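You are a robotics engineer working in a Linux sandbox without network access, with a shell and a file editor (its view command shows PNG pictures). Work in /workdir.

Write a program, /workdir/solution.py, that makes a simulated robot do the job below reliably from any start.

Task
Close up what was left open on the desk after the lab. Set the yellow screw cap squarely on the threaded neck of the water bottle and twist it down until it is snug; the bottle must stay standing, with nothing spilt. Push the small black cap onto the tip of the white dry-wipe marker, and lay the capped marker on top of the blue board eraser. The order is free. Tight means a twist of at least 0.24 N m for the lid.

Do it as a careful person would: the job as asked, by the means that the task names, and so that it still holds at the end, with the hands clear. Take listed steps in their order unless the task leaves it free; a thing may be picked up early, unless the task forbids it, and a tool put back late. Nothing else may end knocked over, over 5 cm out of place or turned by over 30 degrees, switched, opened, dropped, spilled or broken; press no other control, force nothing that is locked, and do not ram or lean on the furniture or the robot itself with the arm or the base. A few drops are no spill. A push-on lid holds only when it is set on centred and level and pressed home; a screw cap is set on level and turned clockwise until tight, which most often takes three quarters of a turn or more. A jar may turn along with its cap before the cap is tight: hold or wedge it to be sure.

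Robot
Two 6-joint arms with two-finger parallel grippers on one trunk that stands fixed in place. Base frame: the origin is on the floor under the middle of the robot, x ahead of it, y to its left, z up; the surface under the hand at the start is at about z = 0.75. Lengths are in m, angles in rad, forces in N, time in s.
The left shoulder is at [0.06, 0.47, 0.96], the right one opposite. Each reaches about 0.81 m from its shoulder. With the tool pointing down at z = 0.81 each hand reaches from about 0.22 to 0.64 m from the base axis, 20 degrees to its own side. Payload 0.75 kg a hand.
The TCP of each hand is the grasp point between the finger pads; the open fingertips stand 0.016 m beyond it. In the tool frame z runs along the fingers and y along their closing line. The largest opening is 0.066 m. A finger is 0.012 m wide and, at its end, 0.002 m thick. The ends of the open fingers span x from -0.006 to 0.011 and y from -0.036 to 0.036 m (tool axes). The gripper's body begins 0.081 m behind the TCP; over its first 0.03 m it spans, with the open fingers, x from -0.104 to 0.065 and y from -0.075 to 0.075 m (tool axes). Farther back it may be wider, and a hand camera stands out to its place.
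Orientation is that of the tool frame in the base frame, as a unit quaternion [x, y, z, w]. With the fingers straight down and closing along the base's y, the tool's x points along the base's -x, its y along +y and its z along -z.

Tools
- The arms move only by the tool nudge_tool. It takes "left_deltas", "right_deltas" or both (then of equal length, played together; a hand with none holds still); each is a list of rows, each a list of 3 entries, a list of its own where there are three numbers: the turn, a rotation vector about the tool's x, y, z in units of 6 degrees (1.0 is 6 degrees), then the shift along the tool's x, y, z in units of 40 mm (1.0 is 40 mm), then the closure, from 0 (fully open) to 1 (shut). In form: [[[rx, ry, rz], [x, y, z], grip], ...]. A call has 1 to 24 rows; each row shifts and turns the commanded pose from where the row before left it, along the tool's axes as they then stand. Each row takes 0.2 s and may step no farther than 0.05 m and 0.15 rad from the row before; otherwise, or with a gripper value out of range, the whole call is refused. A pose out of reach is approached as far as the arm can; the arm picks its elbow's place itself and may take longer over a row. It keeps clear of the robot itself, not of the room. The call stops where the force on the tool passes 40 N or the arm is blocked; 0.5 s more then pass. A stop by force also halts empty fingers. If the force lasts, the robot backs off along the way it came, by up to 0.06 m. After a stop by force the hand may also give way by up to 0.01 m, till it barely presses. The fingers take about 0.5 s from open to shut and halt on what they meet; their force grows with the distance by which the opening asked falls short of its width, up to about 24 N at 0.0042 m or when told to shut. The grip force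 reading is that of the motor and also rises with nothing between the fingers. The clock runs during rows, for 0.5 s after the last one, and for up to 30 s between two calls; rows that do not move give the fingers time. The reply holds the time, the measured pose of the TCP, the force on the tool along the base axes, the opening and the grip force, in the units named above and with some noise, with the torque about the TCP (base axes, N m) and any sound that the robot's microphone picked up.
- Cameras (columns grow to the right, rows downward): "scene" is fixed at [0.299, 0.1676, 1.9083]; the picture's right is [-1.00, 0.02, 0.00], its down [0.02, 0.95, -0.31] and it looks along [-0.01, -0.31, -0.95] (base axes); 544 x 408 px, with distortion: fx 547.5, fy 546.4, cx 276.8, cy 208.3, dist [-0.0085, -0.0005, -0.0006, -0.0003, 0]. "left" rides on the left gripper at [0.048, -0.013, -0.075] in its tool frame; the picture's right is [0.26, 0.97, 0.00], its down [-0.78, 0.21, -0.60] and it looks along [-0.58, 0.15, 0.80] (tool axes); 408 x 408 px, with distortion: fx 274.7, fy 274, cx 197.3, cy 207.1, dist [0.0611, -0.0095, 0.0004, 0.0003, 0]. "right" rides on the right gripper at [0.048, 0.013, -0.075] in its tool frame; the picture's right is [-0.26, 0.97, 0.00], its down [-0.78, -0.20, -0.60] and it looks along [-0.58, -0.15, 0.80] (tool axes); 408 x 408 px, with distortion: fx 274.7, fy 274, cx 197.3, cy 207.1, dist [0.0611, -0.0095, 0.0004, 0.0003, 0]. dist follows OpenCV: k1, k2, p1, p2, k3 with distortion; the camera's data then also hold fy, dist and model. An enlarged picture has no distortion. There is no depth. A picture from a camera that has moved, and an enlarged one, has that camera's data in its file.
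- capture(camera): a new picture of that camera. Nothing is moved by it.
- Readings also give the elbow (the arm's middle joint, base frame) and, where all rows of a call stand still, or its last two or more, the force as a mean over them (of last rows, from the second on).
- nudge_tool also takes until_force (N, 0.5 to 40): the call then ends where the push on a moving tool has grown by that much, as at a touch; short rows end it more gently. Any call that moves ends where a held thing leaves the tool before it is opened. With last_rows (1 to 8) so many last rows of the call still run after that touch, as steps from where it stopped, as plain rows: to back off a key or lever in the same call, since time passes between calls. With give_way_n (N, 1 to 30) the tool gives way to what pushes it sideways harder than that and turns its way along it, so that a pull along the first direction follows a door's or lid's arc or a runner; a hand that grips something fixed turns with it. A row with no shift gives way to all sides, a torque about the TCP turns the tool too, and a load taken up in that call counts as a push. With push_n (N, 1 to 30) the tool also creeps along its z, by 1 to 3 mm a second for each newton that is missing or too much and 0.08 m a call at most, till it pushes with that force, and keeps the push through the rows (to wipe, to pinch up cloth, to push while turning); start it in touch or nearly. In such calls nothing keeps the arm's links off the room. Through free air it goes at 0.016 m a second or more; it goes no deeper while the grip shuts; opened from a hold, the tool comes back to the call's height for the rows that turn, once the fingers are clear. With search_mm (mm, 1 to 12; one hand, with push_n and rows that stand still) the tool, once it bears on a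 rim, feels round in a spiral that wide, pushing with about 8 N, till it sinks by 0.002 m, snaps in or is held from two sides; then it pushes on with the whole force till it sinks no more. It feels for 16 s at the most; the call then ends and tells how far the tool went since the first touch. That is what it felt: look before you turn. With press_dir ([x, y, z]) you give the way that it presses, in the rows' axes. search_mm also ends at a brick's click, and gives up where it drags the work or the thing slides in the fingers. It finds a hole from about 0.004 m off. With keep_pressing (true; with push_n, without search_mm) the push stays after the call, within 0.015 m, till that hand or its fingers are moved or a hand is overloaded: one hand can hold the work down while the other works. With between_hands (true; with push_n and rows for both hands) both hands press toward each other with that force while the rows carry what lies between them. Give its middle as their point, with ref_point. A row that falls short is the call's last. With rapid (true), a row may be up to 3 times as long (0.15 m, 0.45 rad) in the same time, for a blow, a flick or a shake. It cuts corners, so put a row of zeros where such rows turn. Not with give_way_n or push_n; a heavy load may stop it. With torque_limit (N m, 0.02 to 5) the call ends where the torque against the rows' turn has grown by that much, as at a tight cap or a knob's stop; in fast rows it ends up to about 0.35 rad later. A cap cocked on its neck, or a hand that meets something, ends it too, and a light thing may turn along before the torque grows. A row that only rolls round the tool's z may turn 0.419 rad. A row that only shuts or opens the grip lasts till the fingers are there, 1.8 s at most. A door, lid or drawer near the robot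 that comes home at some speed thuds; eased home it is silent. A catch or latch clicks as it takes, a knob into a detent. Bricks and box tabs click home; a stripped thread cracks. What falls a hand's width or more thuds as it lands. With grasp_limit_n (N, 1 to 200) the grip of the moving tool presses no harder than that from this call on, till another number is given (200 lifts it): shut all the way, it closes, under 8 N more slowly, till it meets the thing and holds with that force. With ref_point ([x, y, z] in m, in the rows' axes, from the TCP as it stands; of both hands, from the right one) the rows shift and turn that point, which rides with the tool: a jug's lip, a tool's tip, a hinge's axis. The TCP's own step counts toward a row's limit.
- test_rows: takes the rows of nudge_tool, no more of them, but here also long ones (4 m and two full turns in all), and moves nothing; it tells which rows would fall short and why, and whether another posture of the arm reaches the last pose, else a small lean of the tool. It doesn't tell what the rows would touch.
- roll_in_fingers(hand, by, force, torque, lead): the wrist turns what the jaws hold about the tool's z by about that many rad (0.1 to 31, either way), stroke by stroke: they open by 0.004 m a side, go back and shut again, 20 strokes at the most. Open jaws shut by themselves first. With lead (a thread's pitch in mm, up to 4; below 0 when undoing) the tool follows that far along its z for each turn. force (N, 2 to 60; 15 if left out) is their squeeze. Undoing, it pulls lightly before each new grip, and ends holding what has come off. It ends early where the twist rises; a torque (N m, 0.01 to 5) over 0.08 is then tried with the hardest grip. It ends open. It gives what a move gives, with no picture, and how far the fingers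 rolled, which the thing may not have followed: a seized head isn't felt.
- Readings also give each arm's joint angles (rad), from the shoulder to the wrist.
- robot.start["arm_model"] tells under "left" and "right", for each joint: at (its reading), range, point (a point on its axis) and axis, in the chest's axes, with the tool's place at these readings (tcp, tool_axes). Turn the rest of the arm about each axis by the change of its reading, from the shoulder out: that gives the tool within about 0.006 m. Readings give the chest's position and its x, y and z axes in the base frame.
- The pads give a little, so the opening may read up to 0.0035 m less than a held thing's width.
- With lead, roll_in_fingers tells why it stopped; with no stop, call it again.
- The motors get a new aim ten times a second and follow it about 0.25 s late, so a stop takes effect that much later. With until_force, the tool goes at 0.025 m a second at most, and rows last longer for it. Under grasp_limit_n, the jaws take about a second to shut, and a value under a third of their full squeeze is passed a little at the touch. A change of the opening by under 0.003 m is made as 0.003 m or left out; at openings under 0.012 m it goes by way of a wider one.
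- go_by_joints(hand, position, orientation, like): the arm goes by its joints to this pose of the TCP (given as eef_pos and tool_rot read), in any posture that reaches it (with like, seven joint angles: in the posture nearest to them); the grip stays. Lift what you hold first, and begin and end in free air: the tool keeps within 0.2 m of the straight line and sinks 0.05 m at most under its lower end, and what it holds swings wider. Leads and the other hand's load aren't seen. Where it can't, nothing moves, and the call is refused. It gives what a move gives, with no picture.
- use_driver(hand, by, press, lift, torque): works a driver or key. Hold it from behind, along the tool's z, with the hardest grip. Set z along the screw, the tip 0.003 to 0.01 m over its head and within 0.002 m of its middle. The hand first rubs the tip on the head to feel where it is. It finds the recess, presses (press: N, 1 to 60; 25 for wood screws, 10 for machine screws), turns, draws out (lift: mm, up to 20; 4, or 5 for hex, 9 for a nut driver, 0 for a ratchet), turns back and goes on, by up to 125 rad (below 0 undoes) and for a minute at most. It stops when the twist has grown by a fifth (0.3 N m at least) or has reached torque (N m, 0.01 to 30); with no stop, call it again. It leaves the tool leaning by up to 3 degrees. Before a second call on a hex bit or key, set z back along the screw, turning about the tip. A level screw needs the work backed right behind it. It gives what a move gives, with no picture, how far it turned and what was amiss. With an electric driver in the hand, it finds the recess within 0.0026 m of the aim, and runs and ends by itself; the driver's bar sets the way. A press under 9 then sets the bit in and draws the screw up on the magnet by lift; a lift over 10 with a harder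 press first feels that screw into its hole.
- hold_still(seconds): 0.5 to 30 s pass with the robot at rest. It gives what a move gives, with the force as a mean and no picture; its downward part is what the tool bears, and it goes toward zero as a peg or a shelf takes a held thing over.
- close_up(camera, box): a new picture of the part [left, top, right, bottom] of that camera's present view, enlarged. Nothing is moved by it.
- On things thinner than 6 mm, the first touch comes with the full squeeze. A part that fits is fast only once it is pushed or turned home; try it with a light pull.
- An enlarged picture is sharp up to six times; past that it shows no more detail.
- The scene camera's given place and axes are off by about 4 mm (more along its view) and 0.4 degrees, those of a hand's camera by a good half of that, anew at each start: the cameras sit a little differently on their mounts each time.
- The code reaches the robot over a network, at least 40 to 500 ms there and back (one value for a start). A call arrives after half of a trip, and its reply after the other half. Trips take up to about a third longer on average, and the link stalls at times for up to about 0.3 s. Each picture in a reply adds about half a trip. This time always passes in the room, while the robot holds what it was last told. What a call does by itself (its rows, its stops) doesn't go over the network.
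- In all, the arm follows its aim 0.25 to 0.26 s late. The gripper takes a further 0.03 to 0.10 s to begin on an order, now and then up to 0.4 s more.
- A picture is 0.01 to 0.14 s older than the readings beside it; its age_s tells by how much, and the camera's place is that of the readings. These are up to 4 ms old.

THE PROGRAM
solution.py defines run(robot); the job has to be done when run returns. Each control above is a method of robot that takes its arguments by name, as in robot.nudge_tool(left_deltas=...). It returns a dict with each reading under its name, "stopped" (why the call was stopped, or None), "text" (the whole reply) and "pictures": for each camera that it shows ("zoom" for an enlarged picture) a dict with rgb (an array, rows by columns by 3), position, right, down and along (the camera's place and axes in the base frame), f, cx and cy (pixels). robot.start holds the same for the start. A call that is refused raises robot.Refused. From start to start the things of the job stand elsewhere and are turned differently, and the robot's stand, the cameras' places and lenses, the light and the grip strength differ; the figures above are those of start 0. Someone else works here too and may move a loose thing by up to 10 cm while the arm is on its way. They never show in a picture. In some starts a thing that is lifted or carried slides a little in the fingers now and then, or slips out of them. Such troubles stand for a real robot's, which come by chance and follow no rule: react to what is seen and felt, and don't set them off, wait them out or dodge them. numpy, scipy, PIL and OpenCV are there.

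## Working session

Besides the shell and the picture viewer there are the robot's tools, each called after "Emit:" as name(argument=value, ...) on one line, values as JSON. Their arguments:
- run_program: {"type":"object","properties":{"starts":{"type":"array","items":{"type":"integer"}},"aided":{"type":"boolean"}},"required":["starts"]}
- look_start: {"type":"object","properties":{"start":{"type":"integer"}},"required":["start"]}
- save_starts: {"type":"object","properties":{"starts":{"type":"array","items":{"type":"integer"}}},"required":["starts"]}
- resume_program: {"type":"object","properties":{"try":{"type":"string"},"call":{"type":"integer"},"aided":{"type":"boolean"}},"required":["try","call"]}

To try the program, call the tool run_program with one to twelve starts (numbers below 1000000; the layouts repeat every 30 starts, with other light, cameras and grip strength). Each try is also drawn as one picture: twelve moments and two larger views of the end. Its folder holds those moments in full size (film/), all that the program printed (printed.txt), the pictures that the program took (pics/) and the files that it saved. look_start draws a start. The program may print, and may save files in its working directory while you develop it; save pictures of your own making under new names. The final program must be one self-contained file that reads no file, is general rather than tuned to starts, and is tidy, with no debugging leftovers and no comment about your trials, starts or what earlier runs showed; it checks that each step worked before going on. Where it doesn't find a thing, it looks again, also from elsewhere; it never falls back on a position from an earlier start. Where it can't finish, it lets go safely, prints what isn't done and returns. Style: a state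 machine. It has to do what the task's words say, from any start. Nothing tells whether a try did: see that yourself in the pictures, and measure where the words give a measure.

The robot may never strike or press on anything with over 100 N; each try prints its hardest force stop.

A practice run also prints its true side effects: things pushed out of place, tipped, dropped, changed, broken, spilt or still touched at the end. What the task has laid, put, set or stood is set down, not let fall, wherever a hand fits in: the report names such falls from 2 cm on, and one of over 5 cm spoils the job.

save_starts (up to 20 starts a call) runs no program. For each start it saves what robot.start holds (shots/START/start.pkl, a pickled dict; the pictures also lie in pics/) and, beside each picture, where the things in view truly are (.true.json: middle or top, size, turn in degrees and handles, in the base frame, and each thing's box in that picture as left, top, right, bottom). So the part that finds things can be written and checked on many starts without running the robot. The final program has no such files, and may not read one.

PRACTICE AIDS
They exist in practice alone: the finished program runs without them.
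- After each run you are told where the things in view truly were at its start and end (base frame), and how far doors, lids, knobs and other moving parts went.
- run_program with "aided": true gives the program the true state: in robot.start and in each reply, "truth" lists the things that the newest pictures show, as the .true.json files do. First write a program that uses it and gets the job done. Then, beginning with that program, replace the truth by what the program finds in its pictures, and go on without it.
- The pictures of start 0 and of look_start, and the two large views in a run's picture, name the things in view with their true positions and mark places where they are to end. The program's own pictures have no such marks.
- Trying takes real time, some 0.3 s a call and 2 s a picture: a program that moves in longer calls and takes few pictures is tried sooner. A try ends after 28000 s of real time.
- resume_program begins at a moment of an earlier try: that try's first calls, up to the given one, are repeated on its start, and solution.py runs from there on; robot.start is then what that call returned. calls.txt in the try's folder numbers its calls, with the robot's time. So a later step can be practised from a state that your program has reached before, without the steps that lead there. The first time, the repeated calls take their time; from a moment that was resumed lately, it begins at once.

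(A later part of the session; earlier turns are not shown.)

```bash
cd /workdir; cat src/c_arm.py src/d_things.py
```

```text
# ---------------------------------------------------------------------- arms

FULL_OPENING = 0.066
FINGERTIP = 0.016
CAMERA_SEAT = {
    "left": Pose([0.048, -0.013, -0.075], [[0.2566, -0.7762, -0.5759], [0.9665, 0.2061, 0.1529],
                                           [0.0, -0.5958, 0.8031]]),
    "right": Pose([0.048, 0.013, -0.075], [[-0.2566, -0.7762, -0.5759], [0.9665, -0.2061, -0.1529],
                                           [0.0, -0.5958, 0.8031]]),
}
FINGER = np.array([(-72, -20, 22, 5, 26), (-46, -28, 33, 5, 26), (-10, -9, 17, 2, 13), (16, -1.3, 8.8, 0, 2)]) * MM
HAND_BOXES = np.array([(-22, 20, -75, 75, -96, -72), (20, 64, -25, 25, -90, -66), (-35, 20, -25, 25, -130, -95),
                       (-104, -40, -25, 25, -135, -98), (-24, 24, -30, 30, -200, -130)]) * MM


def finger_shape(side, opening):
    """Points on one finger in the tool frame, from its sections (z, x from, x to, y from, y to)."""
    points = []
    for z in np.r_[-72, -59, -46, -34, -22, -10, -1, 8, 16] * MM:
        x0, x1, y0, y1 = (np.interp(z, FINGER[:, 0], FINGER[:, k]) for k in range(1, 5))
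        points += [[x, side * (opening / 2 + y), z] for x in np.linspace(x0, x1, 4) for y in (y0, y1)]
    return np.array(points)


@lru_cache(maxsize=None)
def hand_shape(opening_mm):
    """Points on the hand; the room that each needs beside things, and above what it works on."""
    points = [finger_shape(side, opening_mm * MM) for side in (-1, 1)]
    for limits in HAND_BOXES.reshape(-1, 3, 2):
        steps = [np.linspace(low, high, int((high - low) / 0.016) + 2) for low, high in limits]
        grid = np.stack(np.meshgrid(*steps), -1).reshape(-1, 3)
        points.append(grid[np.any(np.isclose(grid, limits[:, 0]) | np.isclose(grid, limits[:, 1]), 1)])
    points = np.vstack(points)
    height = FINGERTIP - points[:, 2]
    return points, np.interp(height, [0, 0.08], [3 * MM, 8 * MM]), np.interp(height, [0, 0.08], [MM, 8 * MM])


class ArmModel:
    """Learns from located pictures where the tool truly is for given joint readings.

    The unknowns are the frame's shift and turn, the joints' zero errors, their sag under the
    arm's weight, and a small error of the tool frame.
    """

    SPREAD = np.r_[[0.008] * 3, [0.008] * 3, [0.015] * 3, [0.04] * 3, 0.002, 0.002, 0.02, 0.02,
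                   [0.001] * 3, [0.005] * 3]
    NOISE = np.diag(np.r_[[0.35 * MM] * 3, [0.1 * DEG] * 3] ** 2)

    def __init__(self, shoulder):
        self.shoulder = shoulder
        self.x, self.covariance = np.zeros(len(self.SPREAD)), np.diag(self.SPREAD ** 2)
        self.last_q, self.last_rest = np.zeros(6), np.zeros(6)

    def smooth(self, q, x):
        tool, points, axes = chain(self.shoulder, q)
        masses = np.array([(points[1] + points[2]) / 2, (points[2] + points[3]) / 2,
                           points[3] + 0.08 * tool.axis])
        true_q = q + x[6:12]
        for joint, first, give in zip((1, 2, 3, 4), (0, 1, 2, 2), x[12:16]):
            lever = (masses[first:] - points[joint]).sum(0)
            true_q[joint] += give * 8.0 * (lever[0] * axes[joint, 1] - lever[1] * axes[joint, 0])
        pose = chain(self.shoulder, true_q)[0] @ Pose(x[16:19], turn(x[19:22]))
        middle, frame_turn = np.array([0.4, -0.2, DESK_Z]), turn(x[3:6])
        return Pose(middle + x[:3] + frame_turn @ (pose.p - middle), frame_turn @ pose.R)

    def tool(self, q):
        rest = self.last_rest * np.exp(-np.sum((q - self.last_q) ** 2) / 0.6 ** 2)
        return self.smooth(q, self.x).moved(rest[:3], rest[3:])

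    def joints(self, tool):
        """The joint readings at which the tool truly stands at this pose, or None."""
        q = joints_for(self.shoulder, tool)
        if q is None:
            return None
        for _ in range(6):
            gap = self.tool(q).gap_to(tool)
            if np.abs(gap).max() < 1e-4:
                break
            q = q + damped_step(jacobian(self.shoulder, q), gap, 0.004)
        return q

    def learn(self, q, tool, covariance):
        """Takes in a measured tool pose, unless it contradicts all that is known."""
        expected = self.smooth(q, self.x)
        slopes = np.array([expected.gap_to(self.smooth(q, self.x + 1e-4 * e)) / 1e-4
                           for e in np.eye(len(self.x))]).T
        spread = slopes @ self.covariance @ slopes.T + self.NOISE + covariance
        surprise = expected.gap_to(tool)
        if surprise @ np.linalg.solve(spread + 60 * self.NOISE, surprise) > 40:
            return False
        gain = self.covariance @ slopes.T @ np.linalg.inv(spread)
        self.x = self.x + gain @ surprise
        self.covariance = self.covariance - gain @ slopes @ self.covariance
        rest = self.smooth(q, self.x).gap_to(tool)
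        self.last_q, self.last_rest = q, 4 * self.NOISE @ np.linalg.solve(4 * self.NOISE + covariance, rest)
        return True


def damped_step(slopes, gap, damping):
    weight = np.r_[1, 1, 1, 0.2, 0.2, 0.2]
    a = slopes * weight[:, None]
    return np.linalg.solve(a.T @ a + damping ** 2 * np.eye(6), a.T @ (gap * weight))


class Arm:
    """One arm, moved in true coordinates, with its joints' friction made up for."""

    LEAD = np.array([[-2, -33, -6, -1, -6, -4], [2, 3, 2, 4, 2, 3]]) * 1e-3
    STIFFNESS = np.array([100.0, 280.0, 240.0, 15.0, 37.0, 10.0])

    def __init__(self, robot, side, desk):
        self.robot, self.side, self.desk = robot, side, desk
        start, model = robot.start, robot.start["arm_model"][side]
        self.shoulder = np.array(start["chest position"]).round(2) + model["point"][1]
        self.signs = np.ones(6) if model["axis"][0][2] > 0 else np.array([-1, 1, 1, -1, 1, -1.0])
        self.model = ArmModel(self.shoulder)
        self.camera = CAMERA_SEAT[side]
        self.lead = self.LEAD.copy()
        self.closure, self.seated, self.sightings = 0.0, False, []
        self.weight, self.heard = 0.0, ""
        self.read(start)
        self.command = self.q.copy()
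        self.sent = chain(self.shoulder, self.q)[0]
        self.load = np.zeros(6)

    def read(self, reply):
        self.reply = reply
        self.heard += str(reply.get("heard", ""))
        degrees = np.round(np.array(reply[self.side + "_joint angles"])[[0, 1, 3, 4, 5, 6]] / DEG, 1)
        rough = degrees * DEG * self.signs
        self.measured = Pose(reply[self.side + "_eef_pos"],
                             Rotation.from_quat(reply[self.side + "_tool_rot"]).as_matrix())
        trust = np.r_[[6.0] * 3, [0.55] * 3]
        slopes = jacobian(self.shoulder, rough) * trust[:, None]
        gap = chain(self.shoulder, rough)[0].gap_to(self.measured) * trust
        self.q = rough + np.linalg.solve(slopes.T @ slopes + np.eye(6), slopes.T @ gap)
        self.opening = reply[self.side + "_width"]
        self.force = np.array(reply[self.side + "_force"])
        self.twist = -np.dot(reply[self.side + "_wrist_torque"], self.measured.axis)

    @property
    def pose(self):
        return self.model.tool(self.q)

    def reset_command(self):
        self.command, self.sent, self.load = self.q.copy(), self.measured, np.zeros(6)

    def rows_to(self, commands):
        rows = []
        for q in commands:
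            goal = chain(self.shoulder, q)[0]
            gap = self.sent.gap_to(goal)
            count = int(max(np.linalg.norm(gap[:3]) / 0.048, np.linalg.norm(gap[3:]) / 0.145)) + 1
            for left in range(count, 0, -1):
                following = self.sent.toward(goal, 1 / left)
                step = self.sent.inverse() @ following
                rows.append([(turn_of(step.R) / (6 * DEG)).tolist(), (step.p / 0.04).tolist(), self.closure])
                self.sent = following
            self.command = q
        return rows

    def still(self, count):
        return [[[0, 0, 0], [0, 0, 0], self.closure]] * count

    def play(self, rows, **options):
        for first in range(0, len(rows), 24):
            reply = self.robot.nudge_tool(**{self.side + "_deltas": rows[first:first + 24]}, **options)
            self.read(reply)
            if reply["stopped"] or "out of reach" in reply["text"]:
                self.reset_command()
                raise Setback(f"the {self.side} arm was stopped: {reply['stopped'] or 'out of reach'}")

    def strain(self, q, push):
        """How far the joints give when the tool bears down with so many newtons."""
        return -jacobian(self.shoulder, q)[2] * (push - self.weight) / self.STIFFNESS

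    def follow(self, path):
        """Moves through joint angles in free air, and learns the shoulder's friction on the way."""
        offset = np.clip(self.command - self.q - self.load, *self.lead)
        previous, commands = self.q, []
        for q in path:
            moves = np.abs(q - previous) > 1.5e-3
            offset = np.where(moves, np.where(q > previous, self.lead[1], self.lead[0]), offset)
            previous, self.load = np.where(moves, q, previous), self.strain(q, 0)
            commands.append(q + offset + self.load)
        last_step = path[-1][1] - (path[-2] if len(path) > 1 else self.q)[1]
        self.play(self.rows_to(commands) + self.still(1))
        if abs(last_step) > 4e-3 and not self.weight:
            way = int(last_step > 0)
            seen = np.clip(self.command[1] - self.q[1] - self.LEAD[way, 1], -0.015, 0.015) + self.LEAD[way, 1]
            self.lead[way, 1] += 0.4 * (seen - self.lead[way, 1])

    def joints(self, tool):
        q = self.model.joints(tool)
        if q is None or np.any(q < JOINT_LOW + 0.02) or np.any(q > JOINT_HIGH - 0.02):
            raise Setback(f"the {self.side} arm cannot reach a pose")
        return q

    def move(self, goal, step=0.02):
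        """Moves straight to a tool pose."""
        start = self.pose
        count = int(np.linalg.norm(start.gap_to(goal) * [1, 1, 1, 0.25, 0.25, 0.25]) / step) + 1
        self.follow([self.joints(start.toward(goal, (index + 1) / count)) for index in range(count)])

    def dip(self, depth):
        """Lowers the tool by the shoulder alone, which disturbs its place least."""
        command = self.command.copy()
        command[1] = self.q[1] - depth / jacobian(self.shoulder, self.q)[2, 1] + self.lead[1, 1] + self.load[1]
        self.play(self.rows_to([(self.command + command) / 2, command]) + self.still(1))

    def bear(self, goal, push):
        """Bears down with about so many newtons, at any height, and steers toward the rest of the goal."""
        q = self.joints(goal.moved(UP * (self.pose.p[2] - goal.p[2])))
        load = self.strain(q, push)
        command = self.command + 0.6 * (q - self.q) + load - self.load
        command[1], command[5], self.load = self.q[1] + self.lead[1, 1] + load[1], q[5], load
        self.play(self.rows_to([(self.command + command) / 2, command]) + self.still(2))

    def relax(self):
        """Takes the strain out of the joints, so that the hand stays where it is when it lets go."""
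        self.load = np.zeros(6)
        self.play(self.rows_to([self.q + self.lead.mean(0)]) + self.still(1))

    def settle(self, goal, within=0.6 * MM, loose=None, tries=12):
        """Trims the pose until it is within so much of the goal; along `loose` it may be farther off."""
        weight = np.diag([1, 1, 1, 0.07, 0.07, 0.07])
        if loose is not None:
            weight[:3, :3] -= 0.85 * np.outer(loose, loose)
        for attempt in range(tries):
            gap = weight @ self.pose.gap_to(goal)
            if np.linalg.norm(gap) < within * (1 + attempt / tries):
                return True
            slopes = weight @ jacobian(self.shoulder, self.q)
            offset = self.command[1] - self.q[1] - self.load[1]
            for reluctance in (0.02, 0.25):
                damping = np.diag([0.02, reluctance, 0.02, 0.01, 0.01, 0.01]) ** 2
                step = np.linalg.solve(slopes.T @ slopes + damping, slopes.T @ gap)
                slack = self.lead[int(step[1] > 0), 1] - offset
                if abs(slack) < 0.015:
                    break
            else:
                step[1] = step[1] + slack / 0.7 if abs(step[1]) > 1.5e-3 else 0
            self.play(self.rows_to([self.command + 0.7 * step]) + self.still(1))
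        return False

    def grip(self, opening, limit=200):
        closure = float(np.clip(1 - opening / FULL_OPENING, 0, 1))
        if closure != self.closure:
            self.closure = closure
            self.play(self.still(3), grasp_limit_n=limit)

    def picture(self, around=None, width=None):
        """A picture of this hand's camera, placed by the model; enlarged around a point if given."""
        whole = self.robot.start["pictures"][self.side]
        size = np.array(whole["rgb"].shape[1::-1])
        box, camera = np.r_[0, 0, size], self.pose @ self.camera
        if around is not None:
            x, y, z = camera.local(around)
            half = np.clip(whole["f"] * width / 2 / max(z, 0.02), size[0] / 12, size[0] / 2)
            middle = np.clip(np.array([x, y]) / max(z, 0.02) * whole["f"] + [whole["cx"], whole["cy"]],
                             half, size - half)
            box = np.r_[middle - half, middle + half]
        view = View(self.robot.close_up(camera=self.side, box=[int(v) for v in box])["pictures"]["zoom"])
        view.pose = camera
        return view

    def hide_fingers(self, view):
        tool = view.pose @ self.camera.inverse()
        for side in (-1, 1):
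            view.hide(tool.place(finger_shape(side, self.opening)), int(1 + view.K[0, 0] / 200))

    def look(self, around=None, width=None):
        """Takes a picture. A whole picture also finds the hand's true pose on the desk map."""
        view = self.picture(around, width)
        if around is None and not self.seated and self.opening > FULL_OPENING - MM:
            self.seat_camera(view)
        self.hide_fingers(view)
        if around is None:
            covariance = self.desk.locate(view)
            view.located = covariance is not None and self.take_in(self.q, view.pose, covariance)
            if view.located:
                self.sightings.append((self.q, view.pose, covariance))
            else:
                view.pose = self.pose @ self.camera
        return view

    def take_in(self, q, camera, covariance):
        tool = camera @ self.camera.inverse()
        lever = np.eye(6)
        lever[:3, 3:] = np.cross(tool.p - camera.p, np.eye(3))
        return self.model.learn(q, tool, lever @ covariance @ lever.T)

    def seat_camera(self, view):
        """Finds how the camera truly sits on the hand, from the open fingertips in its picture."""
        view.pose = self.camera
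        far = np.sign(-self.camera.p[1])
        parts = []
        for side, (inner, outer) in ((far, (-4.6, 13.9)), (-far, (-2.5, 14.9))):
            corners = [(-1.2, 16), (8.8, 16), (outer, 0), (inner, 0)]
            body = np.array([[x * MM, side * self.opening / 2, z * MM] for x, z in corners])
            parts.append(Outline(body, black_edge, 0.12, lambda points, eye: points[:, 2] > 2 * MM))
        fit = fit_outline([view], parts, lambda x: Pose(x[:3], turn(x[3:])),
                          np.r_[[4 * MM] * 3, [0.1 * DEG] * 3], 7 * MM)
        if fit.holds(0.9, 0.85):
            self.camera, self.seated = fit.pose.inverse() @ self.camera, True
            self.model = ArmModel(self.shoulder)
            for sighting in self.sightings:
                self.take_in(*sighting)
        view.pose = self.pose @ self.camera

    def bulk(self, q, tool, opening):
        """Points on the hand and forearm, with the room that each needs beside things and above the desk."""
        points, beside, above = hand_shape(round(opening / MM))
        elbow = self.shoulder + rot_z(q[0]) @ rot_y(q[1]) @ UPPER_ARM
        forearm = np.linspace(tool.p - HAND * tool.axis, elbow, 10)
        return np.vstack([tool.place(points), forearm]), np.r_[beside, [0.05] * 10], np.r_[above, [0.05] * 10]


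# -------------------------------------------------------------------- things

def between(low, high):
    return lambda points, eye: (points[:, 2] >= low * MM - 1e-6) & (points[:, 2] <= high * MM + 1e-6)


def facing(points, eye):
    return points[:, :2] @ unit(eye[:2]) > -2 * MM


def box(x, y, low, high):
    return np.array([[a * x, b * y, z] for a in (-1, 1) for b in (-1, 1) for z in (low, high)]) * MM


class Shape:
    """A thing's bulk, as (radius, z) pairs in millimetres, and the parts whose outlines show.

    With `stretch` it is not round but drawn out along x by so much to either side.
    """

    def __init__(self, profile, parts, stretch=0):
        self.radii, self.heights = np.array(profile, float).T * MM
        self.parts, self.stretch = parts, stretch * MM
        self.radius, self.length = self.radii[0], self.heights[-1]
        levels = np.linspace(0, self.length, int(self.length / 0.012) + 2)
        self.points = np.vstack([ring(np.interp(z, self.heights, self.radii), z, 12) for z in levels])
        if stretch:
            self.points = box(stretch + profile[0][0], profile[0][0], 0, profile[-1][1])

    def gap(self, points):
        """The distance of points, in the thing's own frame, from its bulk; below 0 inside."""
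        x, y, z = np.abs(points[:, 0]), np.abs(points[:, 1]), points[:, 2]
        across = np.maximum(x - self.stretch, y) if self.stretch else np.hypot(x, y)
        return corner_gap(across - np.interp(z, self.heights, self.radii), np.maximum(-z, z - self.length))


def corner_gap(a, b):
    return np.hypot(np.maximum(a, 0), np.maximum(b, 0)) + np.minimum(np.maximum(a, b), 0)


NECK_TOP, LID_SEAT = 0.213, 0.204
NIB_TOP, NOSE_TOP, CAP_SEAT = 0.123, 0.111, 0.1
LID_BODY, CAP_BODY = turned((15.7, 0), (15.35, 11.2), (14, 12.7)), turned((9.5, 0), (9.5, 34))
COLLAR = Outline(turned((15.4, 198.2), (16, 199.2), (15.4, 200.2)), yellow_edge, 0.12, facing)
BARREL = [Outline(turned((8, 0), (8.5, 3), (8.5, 21)), white_edge, 0.15, between(0, 20)),
          Outline(turned((8.7, 20), (8.7, 83)), white_edge, 0.15, between(21, 82)),
          Border(8.7, 83, -1, black_edge, 0.2)]
NOSE = [Border(8.6, 92, 1, black_edge, 0.2), Outline(turned((8.5, 92), (8.5, 100)), white_edge, 0.15, between(93, 99)),
        Outline(turned((6, 101), (5.5, 113)), white_edge, 0.15, between(103, 112))]

LID = Shape([(15.7, 0), (15.7, 13)], [Outline(LID_BODY, yellow_edge, 0.12)])
CAP = Shape([(9.5, 0), (11, 8), (11, 34)], [Outline(CAP_BODY, black_edge, 0.12)])
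BOTTLE = Shape([(32, 0), (32, 125), (27, 147), (14, 186), (16, 199), (14, 202), (14, 213)], [COLLAR])
CLOSED_BOTTLE = Shape([(32, 0), (32, 125), (27, 147), (14, 186), (16, 199), (16, 218)],
                      [Outline(LID_BODY + LID_SEAT * UP, yellow_edge, 0.12, between(208, 220)), COLLAR])
MARKER = Shape([(8.5, 0), (8.5, 99), (5.6, 101), (5.6, 113), (2.5, 123)], BARREL + NOSE)
CAPPED_MARKER = Shape([(8.5, 0), (8.5, 99), (11, 108), (11, 134)],
                      BARREL + NOSE[:1] + [Outline(CAP_BODY + CAP_SEAT * UP, black_edge, 0.12, between(103, 135))])
ERASER = Shape([(22.5, 0), (22.5, 28)], [Outline(np.vstack([box(55, 22.5, 0, 8), box(53, 21.5, 8, 25),
                                                            box(51, 19, 25, 28)]), black_edge, 0.15)], 32.5)


class Thing:
    """A thing of the job; its pose has the origin in its foot and z along its axis."""

    def __init__(self, name, shape, colour, least_merit):
        self.name, self.shape, self.colour, self.least_merit = name, shape, colour, least_merit
        self.pose = None

    def gap(self, points):
        return self.shape.gap(self.pose.local(points))

    @property
    def middle(self):
        return self.pose.place(UP * self.shape.length / 2)

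    @property
    def upright(self):
        return self.pose.axis[2] > 0.9


def without(view, things):
    """The view, with these things marked as hiding what lies behind them."""
    view = copy.copy(view)
    for thing in things:
        view.hide(thing.pose.place(thing.shape.points), 2)
    return view


def standing(shape, spot, angle=0.0):
    return Pose([spot[0], spot[1], DESK_Z], rot_z(angle))


def lying(shape, spot, angle, level=DESK_Z):
    """The pose on its side, with the middle over `spot` and the axis toward `angle`."""
    middle = np.array([spot[0], spot[1], level + shape.radius])
    return Pose(middle - heading(angle) * shape.length / 2, frame(heading(angle), UP))


def fit_resting(views, shape, guess, search):
    """Fits a thing that may have been shifted and turned on what it rests on."""
    middle = guess.place(UP * shape.length / 2)
    round_top = abs(guess.axis[2]) > 0.9 and not shape.stretch

    def pose_of(x):
        return Pose(middle + [x[0], x[1], 0], rot_z(x[2])) @ Pose(guess.p - middle, guess.R)

    return fit_outline(views, shape.parts, pose_of, np.array([search, search, 1e-4 if round_top else 0.1]), search)


# ------------------------------------------------------------ finding things

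def is_yellow(rgb, wood):
    r, g, b = channels(rgb)
    return ((g - (r + b) / 2 - 2 * np.maximum(g - r, 0)) / (r + 20) - 0.025) / 0.06


def is_blue(rgb, wood):
    r, _, b = channels(rgb)
    return ((b - r) / (r + b + 30) - 0.08) / 0.08


def is_black(rgb, wood):
    return (0.55 - channels(rgb).max(0) / wood[0]) / 0.15


def is_white(rgb, wood):
    return (whiteness(rgb) - whiteness(wood) - 0.25) / 0.2


class Grid:
    """A grid over the part of the desk that the right hand works on."""

    CELL, ORIGIN, SIZE = 2 * MM, np.array([0.14, -0.56]), (290, 360)
    TO_METRES = np.array([[CELL, 0, ORIGIN[0]], [0, CELL, ORIGIN[1]], [0, 0, 1]])

    @classmethod
    def votes(cls, views, colour, z):
        """For each cell at this height, the share of the views that see the colour there."""
        total, weight = 0.0, 0.2
        for view in views:
            layers = np.dstack([np.clip(colour(view.rgb, view.wood), 0, 1) * ~view.hidden, ~view.hidden])
            seen = cv2.warpPerspective(layers.astype(np.float32), view.homography(z) @ cls.TO_METRES, cls.SIZE,
                                       flags=cv2.INTER_LINEAR | cv2.WARP_INVERSE_MAP)
            total, weight = total + seen[..., 0], weight + seen[..., 1]
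        return total / weight

    @classmethod
    def read(cls, values, points):
        cells = np.round((np.atleast_2d(points)[:, :2] - cls.ORIGIN) / cls.CELL).astype(int)
        column, row = np.clip(cells, 0, np.array(cls.SIZE) - 1).T
        return values[row, column]

    @classmethod
    def points(cls, z):
        """The cells' middles, row by row."""
        x, y = np.meshgrid(np.arange(cls.SIZE[0]), np.arange(cls.SIZE[1]))
        return np.stack([x.ravel(), y.ravel(), np.zeros(x.size)], -1) * cls.CELL + np.r_[cls.ORIGIN, z]

    @classmethod
    def peaks(cls, votes, length, width, hole=0, count=3):
        """The best places and angles for a patch of this size (mm); round if it has no length."""
        span = int(max(length, width) / 2 * MM / cls.CELL) + 8
        x, y = np.meshgrid(*[np.arange(-span, span + 1) * cls.CELL / MM] * 2)
        angles = np.arange(0, np.pi, np.pi / 24) if length else [0.0]
        scores = []
        for a in angles:
            u, v = np.abs(x * np.cos(a) + y * np.sin(a)), np.abs(y * np.cos(a) - x * np.sin(a))
            out = np.maximum(u - length / 2, v - width / 2) if length else np.hypot(x, y) - width / 2
            inside, around = (out < 0) & (np.hypot(x, y) >= hole / 2), (out > 4) & (out < 11)
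            scores.append(cv2.filter2D(votes, -1, inside / inside.sum() - around / around.sum()))
        best, which = np.max(scores, 0), np.argmax(scores, 0)
        for _ in range(count):
            row, column = np.unravel_index(best.argmax(), best.shape)
            if best[row, column] < 0.15:
                return
            yield best[row, column], cls.ORIGIN + cls.CELL * np.array([column, row]), angles[which[row, column]]
            cv2.circle(best, (int(column), int(row)), span, 0, -1)


def coverage(views, colour, points):
    """The share of the points' images that have the colour."""
    shares = [np.clip(colour(view.colours(points), view.wood), 0, 1)[view.shows(points)] for view in views]
    return np.concatenate(shares).sum() / max(1, sum(map(len, shares)))


def band_contrast(views, marker):
    """How well a lying marker's black band, with white to both sides, is where this pose has it."""
    band, *beside = (coverage(views, is_black, marker.place(np.outer([s - MM, s, s + MM], UP)) + 8 * MM * UP)
                     for s in (0.0875, 0.079, 0.096))
    return band - max(beside)


def guesses(shape, views):
    """Poses at which the views show the colour of a thing with this shape in its size, each with a score."""
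    length, width = shape.length / MM, 2 * shape.radius / MM

    def peaks(colour, height, *patch):
        return Grid.peaks(Grid.votes(views, colour, DESK_Z + height * MM), *patch)

    def upright(*sought):
        return [(score, standing(shape, spot, angle)) for score, spot, angle in peaks(*sought)]

    if shape is ERASER:
        return upright(is_blue, 22, 106, 43)
    if shape is BOTTLE:
        return upright(is_yellow, 199, 0, 33, 25)
    if shape is CLOSED_BOTTLE:
        return upright(is_yellow, 211, 0, 32)
    if shape in (LID, CAP):
        colour = is_yellow if shape is LID else is_black
        return upright(colour, length / 2, 0, width) + [
            (score, lying(shape, spot, angle)) for score, spot, angle in peaks(colour, width / 2, length, width)]
    found = upright(is_white, 100, 0, width) if shape is MARKER else upright(is_black, 122, 0, 19)
    for level in (DESK_Z, DESK_Z + ERASER.length):
        for score, spot, angle in peaks(is_white, (level - DESK_Z) / MM + width / 2, 83, width):
            for way in (angle, angle + np.pi):
                pose = lying(shape, spot + heading(way)[:2] * (shape.length / 2 - 0.0415), way, level)
                band = max(band_contrast(views, pose.moved(slip * MM * pose.axis)) for slip in (-4, -2, 0, 2, 4))
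                found.append((score * np.clip(0.3 + band, 0.2, 1), pose))
    return found


def find(shapes, views, last_pose):
    """The merit and the pose of the best match for a thing with one of these shapes."""
    matches = [(0.0, None)]
    for shape in shapes:
        for score, guess in guesses(shape, views) + [(0.7, last_pose)] * (last_pose is not None):
            fit = fit_resting(views, shape, guess, 5 * MM)
            matches.append((score * fit.agreed, fit.pose))
    return max(matches, key=lambda match: match[0])


def clip_direction(view, cap):
    """The direction in which the clip's end, which looks like the cap's top, stands out from an upright cap."""
    top, inner, outer = (np.log(view.colours(cap.place(turned(circle))) + 15)
                         for circle in ((6, 34), (10.6, 33), (11.4, 33)))
    unlike = sum(np.linalg.norm(colours - np.median(top, 0), axis=1) for colours in (inner, outer))
    unlike = unlike + np.roll(unlike, 1) + np.roll(unlike, -1)
    return cap.R @ ring(1, 0)[np.argmin(unlike)]
```

```bash
cd /workdir; cat src/e_plan.py src/f_job.py
```

```text
# ------------------------------------------------------------------ planning

PADS = np.array([3.5, 0.0, 11.0]) * MM
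BACK_OFF = 0.04


def hold(angle, spot, depth):
    """A thing's pose in the tool frame: its axis at `angle` from the fingers', the pads `spot` along it."""
    axes = rot_y(angle)
    return Pose([PADS[0], 0, depth] - spot * axes[:, 2], axes)


def top_hold(tips):
    """A hold from straight above, with the fingertips so high over the thing's foot."""
    return hold(np.pi, tips, FINGERTIP)


def side_holds(shape, degrees, spots):
    """Holds across a round thing that keep the fingertips off the desk while it lies."""
    reach = min(shape.radius, 9.5 * MM) - 2 * MM
    return [hold(a, spot, FINGERTIP - (reach - 5 * MM * abs(np.cos(a))) / abs(np.sin(a)))
            for a in np.array(degrees) * DEG for spot in spots]


def width_in(shape, held):
    """How wide the thing is between the pads."""
    return 2 * np.interp(held.local(PADS)[2], shape.heights, shape.radii)


def opening_for(shape, held):
    return min(width_in(shape, held) + 0.016, FULL_OPENING)


def lift_for(shape):
    return 0.014 if shape in (BOTTLE, CLOSED_BOTTLE) else 0.045


def tool_for(pose, held, closing):
    """The tool pose that has a round thing at `pose`, with the fingers closing about along `closing`."""
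    return Pose(pose.p, frame(pose.axis, closing)) @ Pose(held.p, frame(held.axis, [0, 1, 0])).inverse()


def tools_for(pose, held):
    if abs(pose.axis[2]) > 0.9:
        lines = [heading(a) for a in np.arange(0, 2 * np.pi, np.pi / 12)]
    else:
        lines = [pose.R[:, 0], -pose.R[:, 0]]
    return [tool for tool in (tool_for(pose, held, line) for line in lines) if tool.axis[2] < -0.1]


def backed(tool, distance=BACK_OFF):
    return tool.moved(-distance * tool.axis)


def raised(tool, distance):
    return tool.moved(distance * UP)


Grasp = namedtuple("Grasp", "held tool ease")
Transfer = namedtuple("Transfer", "thing grasp goal tool support")


class Room:
    """What stands where, and which poses and ways of the arms keep clear of it."""

    def __init__(self, things):
        self.things = things
        self.bare = None
        self.other_arm = None
        self.patience = 0
        self.random = np.random.default_rng(0)

    @contextmanager
    def supposing(self, thing, pose):
        actual, thing.pose = thing.pose, pose
        try:
            yield
        finally:
            thing.pose = actual

    def mind(self, arm, tool):
        """Takes the arm that does not move, at this tool pose, as an obstacle."""
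        points = arm.bulk(joints_for(arm.shoulder, tool), tool, FULL_OPENING)[0]
        skin = points[-10:, None] + 0.04 * np.vstack([np.eye(3), -np.eye(3)])
        self.other_arm = cKDTree(np.vstack([points, skin.reshape(-1, 3)]))

    def placed(self):
        return [thing for thing in self.things if thing.pose is not None]

    def unblocked(self, view, thing, support=None):
        """The view, with the other things marked that stand in front of this one."""
        def distance(other):
            return np.linalg.norm(other.middle - view.pose.p)

        return without(view, [other for other in self.placed()
                              if other is not support and distance(other) < distance(thing)])

    def map_bare_desk(self, views):
        """Notes for each place how far the bare desk top reaches around it; the job's things don't count."""
        bare = Grid.votes(views, lambda rgb, wood: is_wood(rgb), DESK_Z) > 0.4
        for thing in self.placed():
            bare |= (thing.gap(Grid.points(DESK_Z + 5 * MM)) < 0.012).reshape(bare.shape)
        bare = shrink(grow(bare, 7), 7)
        self.bare = cv2.distanceTransform(bare.astype(np.uint8), cv2.DIST_L2, 5) * Grid.CELL

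    def spots(self, thing, needed, ample, near):
        """Places on the desk with `needed` room around them; roomy ones (up to `ample`) and near ones first."""
        points = Grid.points(DESK_Z + 5 * MM).reshape(*Grid.SIZE[::-1], 3)[::8, ::8].reshape(-1, 3)
        with self.supposing(thing, None):
            room = np.minimum(Grid.read(self.bare, points), self.gap(points, arms=False))
        merit = np.minimum(room, ample) - 0.1 * np.linalg.norm(near[:2] - points[:, :2], axis=1)
        return [points[k] for k in np.argsort(-merit) if room[k] >= needed]

    def gap(self, points, support=None, arms=True):
        """The distance of points from the things, the robot's platform, and the rim of the working space."""
        x, y, z = points.T
        gaps = [corner_gap(x - 0.184, z - 0.835), corner_gap(y + 0.495, z - 0.94),
                np.minimum(0.67 - x - y, 1.14 - x + y) / np.sqrt(2)]
        gaps += [thing.gap(points) for thing in self.placed() if thing is not support]
        if arms and self.other_arm is not None:
            gaps.append(self.other_arm.query(points, distance_upper_bound=0.09)[0] - 0.012)
        return np.min(gaps, 0)

    @staticmethod
    def posture(arm, tool):
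        """Joint angles for a tool pose if the arm takes it with ease, else None."""
        q = joints_for(arm.shoulder, tool)
        if q is None or np.any(q < JOINT_LOW + 0.14) or np.any(q > JOINT_HIGH - 0.14):
            return None
        return q if q[2] > 0.86 and q[4] > 0.26 and abs(q[3]) < 2.45 else None

    def clearance(self, arm, tool, opening, load=None, support=None, q=None):
        """How much more room than needed the arm and its load (points in the tool frame) have."""
        q = self.posture(arm, tool) if q is None else q
        if q is None:
            return -1.0
        points, beside, above = arm.bulk(q, tool, opening)
        low = points[:, 2] - DESK_Z if support is None else np.minimum(points[:, 2] - DESK_Z, support.gap(points))
        spare, headroom = np.min(self.gap(points, support) - beside), np.min(low - above)
        if load is not None:
            carried = tool.place(load)
            spare = min(spare, np.min(self.gap(carried, support)) - 5 * MM)
            headroom = min(headroom, carried[:, 2].min() - DESK_Z + 3 * MM)
            if Grid.read(self.bare, carried.mean(0))[0] <= 0:
                headroom = min(headroom, -2 * MM)
        return spare if headroom >= 0 else min(spare, headroom)

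    def ease(self, arm, thing, held, tool, support=None):
        """How well the hand can take the thing, or leave it, at this tool pose; None if it cannot."""
        q, opening = self.posture(arm, tool), opening_for(thing.shape, held)
        if q is None:
            return None
        with self.supposing(thing, tool @ held):
            if any(self.clearance(arm, backed(tool, d), opening, None, support) < 0 for d in (0, 0.02, BACK_OFF)):
                return None
        with self.supposing(thing, None):
            spare = min(self.clearance(arm, raised(tool, d), opening, held.place(thing.shape.points), support)
                        for d in (0, lift_for(thing.shape)))
        if spare < 0:
            return None
        return min(spare, 0.02) / 0.02 + min(q[4], 0.7) + min(q[2], 1.1) - 0.1 * abs(q[3]) - 0.03 * abs(q[5])

    def grasps(self, arm, thing, holds, support=None, allowed=None):
        """The ways to take a thing while the hand's camera looks down on it, the easiest first."""
        found = []
        for rank, held in enumerate(holds):
            for tool in tools_for(thing.pose, held):
                if (tool @ arm.camera).axis[2] < -0.3 and (allowed is None or allowed(tool)):
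                    ease = self.ease(arm, thing, held, tool, support)
                    if ease is not None:
                        found.append(Grasp(held, tool, ease - 0.03 * rank))
        return sorted(found, key=lambda grasp: -grasp.ease)

    def transfer(self, arm, thing, grasps, goals, support=None, then=None):
        """A way to move the thing to the first of the goals from which `then` is possible; or None."""
        lift = lift_for(thing.shape)
        for goal in goals if grasps else []:
            self.patience -= 1
            if self.patience < 0:
                break
            options = []
            for grasp, tool in self.pairings(thing, grasps, goal):
                ease = self.ease(arm, thing, grasp.held, tool, support)
                if ease is not None:
                    options.append((grasp.ease + ease - 0.1 * effort(arm, grasp.tool, tool), grasp, tool))
            with self.supposing(thing, goal):
                if not options or (then is not None and not then()):
                    continue
            for _, grasp, tool in sorted(options, key=lambda option: -option[0])[:3]:
                with self.supposing(thing, None):
                    if self.route(arm, raised(grasp.tool, lift), raised(tool, lift), width_in(thing.shape, grasp.held),
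                                  grasp.held.place(thing.shape.points), 120):
                        return Transfer(thing, grasp, goal, tool, support)
        return None

    @staticmethod
    def pairings(thing, grasps, goal):
        """Grasps, each with a tool pose that has the thing at the goal. The bottle is never turned."""
        if thing.shape in (BOTTLE, CLOSED_BOTTLE):
            return [(grasp, grasp.tool.moved(goal.p - thing.pose.p)) for grasp in grasps[:6]]
        return [(grasp, tool) for grasp in grasps[:14] for tool in tools_for(goal, grasp.held)]

    def is_clear(self, arm, legs, start, goal, opening, load):
        """Whether a way is clear; the margin grows with the distance from its ends."""
        poses = [pose for leg in legs for pose in leg]
        slack = min(0.0, self.clearance(arm, start, opening, load, q=joints_for(arm.shoulder, start)))
        for index in self.random.permutation(len(poses)):
            pose = poses[index]
            q = joints_for(arm.shoulder, pose)
            if q is None or q[2] < 0.78 or q[4] < 0.2 or np.any(q < JOINT_LOW + 0.1) or np.any(q > JOINT_HIGH - 0.1):
                return False
            gone, left = (np.linalg.norm(pose.gap_to(end) * [1, 1, 1, 0.1, 0.1, 0.1]) for end in (start, goal))
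            if self.clearance(arm, pose, opening, load, q=q) < min(8 * MM, 0.2 * left, 0.2 * gone + slack) - 1e-4:
                return False
        return True

    def detours(self, arm, start, goal, tries):
        """Lists of waypoints, from plain and low ones to wide and high ones."""
        direct = leg_between(arm, start, goal)
        top = max(start.p[2], goal.p[2])
        yield []
        for attempt in range(tries if direct else 0):
            wide, high = 0.03 + 0.002 * min(attempt, 50), 0.003 * max(0, min(attempt - 40, 100))
            if attempt % 4 == 0 and top + high > min(start.p[2], goal.p[2]) + 0.02:
                points = [raised(end, top + high - end.p[2]) for end in (start, goal)]
                points = [pose.moved(flat(arm.shoulder - pose.p) * self.random.uniform(0, wide)) for pose in points]
            else:
                picks = sorted(self.random.integers(len(direct), size=1 + attempt % 2))
                points = [direct[k].moved(flat(self.random.normal(0, wide, 3)) + UP * self.random.uniform(
                    0, top + high - direct[k].p[2] + 1e-6), UP * self.random.normal(0, 6 * wide)) for k in picks]
            yield points

    def route(self, arm, start, goal, opening, load=None, tries=400):
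        """A clear way between two tool poses as a list of legs, or None."""
        for points in self.detours(arm, start, goal, tries):
            stops = [start, *points, goal]
            legs = [leg_between(arm, first, second) for first, second in zip(stops, stops[1:])]
            if all(legs) and self.is_clear(arm, legs, start, goal, opening, load):
                return legs
        return None


def effort(arm, first, second):
    return np.abs(joints_for(arm.shoulder, first) - joints_for(arm.shoulder, second)).sum()


def leg_between(arm, first, second):
    """Tool poses on a straight line, turned as they are when the joints go evenly."""
    q0, q1 = joints_for(arm.shoulder, first), joints_for(arm.shoulder, second)
    if q0 is None or q1 is None:
        return []
    count = int(max(np.linalg.norm(second.p - first.p) / 0.025, np.linalg.norm(q1 - q0) / 0.13)) + 1
    return [Pose(first.p + t * (second.p - first.p), chain(arm.shoulder, q0 + t * (q1 - q0))[0].R)
            for t in np.arange(1, count + 1) / count]


# -------------------------------------------------------------------- skills

RIGHT_ASIDE = Pose([0.3, -0.6, 1.2], pointing(-30 * DEG))
LEFT_ASIDE = Pose([0.2, 0.3, 1.15], pointing(0))
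LOOKOUTS = [[Pose(p, pointing(yaw * DEG, lean * DEG)) for *p, yaw, lean in poses] for poses in (
    [(0.27, -0.33, 1.12, 20, -15), (0.42, -0.34, 1.09, 120, -15), (0.38, -0.22, 1.08, 45, -8),
     (0.25, -0.18, 1.12, -40, -15)],
    [(0.24, -0.38, 1.17, 60, -10), (0.33, -0.4, 1.15, 0, -10), (0.43, -0.2, 1.06, -30, -10),
     (0.33, -0.14, 1.08, -90, -15)])]
BOTTLE_WEIGHT = 4.0


def centred(held):
    """The hold after the closing fingers have drawn the thing into their middle."""
    axis, spot = unit(held.axis * [1, 0, 1]), held.local(PADS)[2]
    return Pose((held.p + spot * held.axis) * [1, 0, 1] - spot * axis, frame(axis, [0, 1, 0]))


class Hands:
    """Looking at things, taking them and setting them down."""

    def __init__(self, robot):
        self.robot, self.desk = robot, DeskMap()
        self.right, self.left = Arm(robot, "right", self.desk), Arm(robot, "left", self.desk)
        self.bottle = Thing("bottle", BOTTLE, is_yellow, 0.1)
        self.eraser = Thing("eraser", ERASER, is_blue, 0.3)
        self.lid = Thing("screw cap", LID, is_yellow, 0.25)
        self.marker = Thing("marker", MARKER, is_white, 0.3)
        self.cap = Thing("marker cap", CAP, is_black, 0.5)
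        self.room = Room([self.bottle, self.eraser, self.lid, self.marker, self.cap])
        self.views = []
        self.carried = self.held = self.grip_width = self.taken_from = None

    def map_desk(self):
        """Takes the desk's grain from enlarged pictures of the scene camera."""
        whole = View(self.robot.start["pictures"]["scene"])
        corners = whole.project([[x, y, DESK_Z] for x, y in (
            (0.17, -0.17), (0.51, 0.15), (0.78, -0.12), (0.5, -0.45), (0.17, -0.5))])
        size = np.array(whole.size)
        low, high, tile = np.maximum(corners.min(0), 0), np.minimum(corners.max(0), size), size / 3
        lefts, tops = (np.clip(np.linspace(a, b - t, int(np.ceil((b - a) / (t - 8)))), 0, s - t)
                       for a, b, t, s in zip(low, high, tile, size))
        for left in lefts:
            for top in tops:
                box = [int(v) for v in (left, top, left + tile[0], top + tile[1])]
                self.desk.add(View(self.robot.close_up(camera="scene", box=box)["pictures"]["zoom"]))

    def look_around(self):
        """Finds all things from above, from further places if one is missing."""
        self.views = []
        for lookouts in LOOKOUTS:
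            for lookout in lookouts:
                self.travel(self.right, lookout)
                self.right.grip(FULL_OPENING)
                self.views.append(self.right.look())
            self.find_things()
            if not self.missing():
                break
        self.room.map_bare_desk([without(view, self.room.placed()) for view in self.views])

    def find_things(self):
        bottle, marker, views = self.bottle, self.marker, self.views
        bottle.shape = CLOSED_BOTTLE
        bottle.pose = find(bottle, views)
        if bottle.pose is None or coverage(views, is_yellow, bottle.pose.place(turned((6, 216)))) < 0.6:
            bottle.shape = BOTTLE
            bottle.pose = find(bottle, views)
        views = [without(view, [] if bottle.pose is None else [bottle]) for view in views]
        self.eraser.pose = find(self.eraser, views)
        marker.pose = find(marker, views)
        if marker.pose is not None:
            capped = coverage(views, is_black, marker.pose.place(turned((3, 106)))) > 0.5
            marker.shape = CAPPED_MARKER if capped else MARKER
        self.lid.pose = find(self.lid, views) if bottle.shape is BOTTLE else None
        self.cap.pose = find(self.cap, views) if marker.shape is MARKER else None

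    def missing(self):
        put_on = {self.lid: self.bottle.shape is CLOSED_BOTTLE, self.cap: self.marker.shape is CAPPED_MARKER}
        return [thing for thing in self.room.things if thing.pose is None and not put_on.get(thing)]

    def travel(self, arm, goal):
        other = self.left if arm is self.right else self.right
        load = self.held.place(self.carried.shape.points) if arm is self.right and self.carried else None
        self.room.mind(other, other.pose)
        legs = self.room.route(arm, arm.pose, goal, arm.opening, load)
        if legs is None:
            raise Setback(f"no clear way for the {arm.side} arm")
        for leg in legs:
            arm.follow([arm.joints(pose) for pose in leg])

    def close_view(self, shape, pose, margin):
        points = pose.place(np.vstack([part.body for part in shape.parts]))
        middle = (points.min(0) + points.max(0)) / 2
        return self.right.look(middle, 2 * (np.linalg.norm(points - middle, axis=1).max() + margin))

    def sight(self, thing, support=None, search=8 * MM):
        """Measures where a thing stands, close to where it is thought to be."""
        self.right.look()
        view = self.room.unblocked(self.close_view(thing.shape, thing.pose, search + 4 * MM), thing, support)
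        if self.carried:
            view.hide((self.right.pose @ self.held).place(self.carried.shape.points), 6)
        fit = fit_resting([view], thing.shape, thing.pose, search)
        if not fit.holds(0.25, 0.42):
            raise Setback(f"the {thing.name} is not where it was")
        thing.pose = fit.pose

    def examine(self, thing, support=None):
        """Goes to a place above a thing and looks whether it stands as it should."""
        arm, top = self.right, thing.pose.place(thing.shape.points)[:, 2].max()
        for height in (0.07, 0.15, 0.25):
            above = flat(thing.middle) + (top + height) * UP
            tools = [Pose(above - 0.04 * heading(yaw), pointing(yaw)) for yaw in np.arange(0, 2 * np.pi, np.pi / 6)]
            tools = [tool for tool in tools if self.room.clearance(arm, tool, FULL_OPENING) > 8 * MM]
            if tools:
                self.travel(arm, min(tools, key=lambda tool: effort(arm, arm.pose, tool)))
                break
        self.sight(thing, support)

    def still_holds(self):
        return abs(self.right.opening - self.grip_width) < 4 * MM

    def check_hold(self):
        if not self.still_holds():
            raise Setback(f"the {self.carried.name} has slipped out of the fingers")

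    def sight_in_hand(self):
        """Measures how the carried thing sits in the fingers; tells whether it could be made out."""
        self.check_hold()
        shape, held, tool = self.carried.shape, self.held, self.right.pose
        view = self.close_view(shape, tool @ held, 8 * MM)

        def pose_of(x):
            return tool @ Pose(PADS + x[:3], turn(x[3:])) @ Pose(held.p - PADS, held.R)

        tilts = [1e-4] * 3 if self.carried is self.bottle else [0.01, 0.06, 0.01]
        fit = fit_outline([view], shape.parts, pose_of, np.r_[0.002, 0.0007, 0.002, tilts], 5 * MM)
        if fit.holds(0.25, 0.5):
            self.held = tool.inverse() @ fit.pose
        return fit.holds(0.25, 0.5)

    def close_on(self, arm, thing, grasp, limit=200):
        """Brings the open fingers the last way around a thing and shuts them."""
        tool = tool_for(thing.pose, grasp.held, grasp.tool.R[:, 1])
        arm.move(backed(tool, 4 * MM), 0.01)
        arm.settle(tool, 0.7 * MM)
        arm.grip(0, limit)
        if not -6 * MM < arm.opening - width_in(thing.shape, grasp.held) < 4 * MM:
            raise Setback(f"the fingers did not close on the {thing.name} as expected")

    def seize(self, thing, grasp, support=None):
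        """Takes hold of a thing with the right hand, looking at it on the way."""
        arm, opening = self.right, opening_for(thing.shape, grasp.held)
        for distance in (0.1, BACK_OFF):
            stop = backed(tool_for(thing.pose, grasp.held, grasp.tool.R[:, 1]), distance)
            if distance == BACK_OFF or self.room.clearance(arm, stop, opening) > 4 * MM:
                arm.grip(opening)
                self.travel(arm, stop)
                self.sight(thing, support)
        self.close_on(arm, thing, grasp)
        self.carried, self.held, self.grip_width = thing, centred(arm.pose.inverse() @ thing.pose), arm.opening
        self.taken_from, thing.pose = thing.pose, None

    def take(self, thing, grasp, support=None):
        arm = self.right
        self.seize(thing, grasp, support)
        arm.weight = BOTTLE_WEIGHT if thing is self.bottle else 0.0
        arm.move(raised(arm.pose, lift_for(thing.shape)), 0.01)
        self.check_hold()
        self.sight_in_hand()

    def let_go(self):
        """Opens the fingers and draws them back."""
        arm, shape = self.right, self.carried.shape
        self.carried, arm.weight = None, 0.0
        arm.grip(opening_for(shape, self.held))
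        arm.move(backed(arm.pose), 0.01)

    def put(self, goal, closing, support=None):
        """Carries the thing to a goal pose, on the desk or on a support, and sets it down there."""
        arm, thing = self.right, self.carried
        self.travel(arm, raised(tool_for(goal, self.held, closing), lift_for(thing.shape)))
        if support is None:
            arm.look()
        else:
            on_support = support.pose.inverse() @ goal
            self.sight(support)
            goal = support.pose @ on_support
        self.sight_in_hand()
        tool = tool_for(goal, self.held, closing)
        arm.move(raised(tool, 4 * MM), 0.01)
        arm.settle(raised(tool, 3 * MM), 0.8 * MM, loose=UP)
        for _ in range(3):
            if arm.pose.p[2] > tool.p[2]:
                arm.dip(arm.pose.p[2] - tool.p[2] + MM)
        self.check_hold()
        thing.pose = Pose(goal.p + flat((arm.pose @ self.held).p - goal.p), goal.R)
        self.let_go()

    def put_back(self):
        """Sets the carried thing down where it was taken, or at the nearest place where the hand can."""
        arm, thing, origin = self.right, self.carried, self.taken_from
        goals = [origin]
        for spot in self.room.spots(thing, thing.shape.length / 2 + 0.02, 0, arm.pose.p)[:40:2]:
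            goals += ([lying(thing.shape, spot, a) for a in np.arange(0, 2 * np.pi, np.pi / 4)]
                      if thing is self.marker else [Pose(origin.p + flat(spot - origin.p), origin.R)])
        for goal in goals:
            tools = [tool for tool in tools_for(goal, self.held) if self.room.ease(arm, thing, self.held, tool) is not None]
            if tools:
                return self.put(goal, min(tools, key=lambda tool: effort(arm, arm.pose, tool)).R[:, 1])
        self.put(origin, arm.pose.R[:, 1])

    def height_over(self, base):
        return (self.right.pose @ self.held).p[2] - base.pose.p[2]

    def mate(self, base, closing, top, rim):
        """Lowers the carried cap over its base, again and again until it sinks past the rim."""
        arm = self.right

        def tool_at(height, aside=0.0):
            return tool_for(base.pose.moved(UP * height + aside), self.held, closing)

        self.travel(arm, tool_at(top + 0.03))
        self.sight(base)
        for attempt in range(20):
            if attempt % 5 == 0:
                arm.move(tool_at(top + 0.012), 0.006)
                if not self.sight_in_hand():
                    raise Setback(f"the {self.carried.name} sits badly in the fingers")
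                self.sight(base, search=4 * MM)
                arm.move(tool_at(top + 5 * MM), 0.004)
                if top > rim:
                    arm.settle(tool_at(top + 4 * MM), MM, loose=UP)
            aside = heading(2.4 * attempt) * 0.7 * MM * (attempt % 5 > 1)
            arm.move(tool_at(rim + 4.5 * MM, aside), 0.004)
            arm.settle(tool_at(rim + 3.5 * MM, aside), 0.45 * MM, loose=UP)
            for least in (1.0, 2.5):
                arm.dip(self.height_over(base) - rim + 5.5 * MM)
                self.check_hold()
                if self.height_over(base) < rim - 2.5 * MM:
                    return
                if self.height_over(base) > rim - least * MM:
                    break
        raise Setback(f"the {self.carried.name} did not go onto the {base.name}")
```

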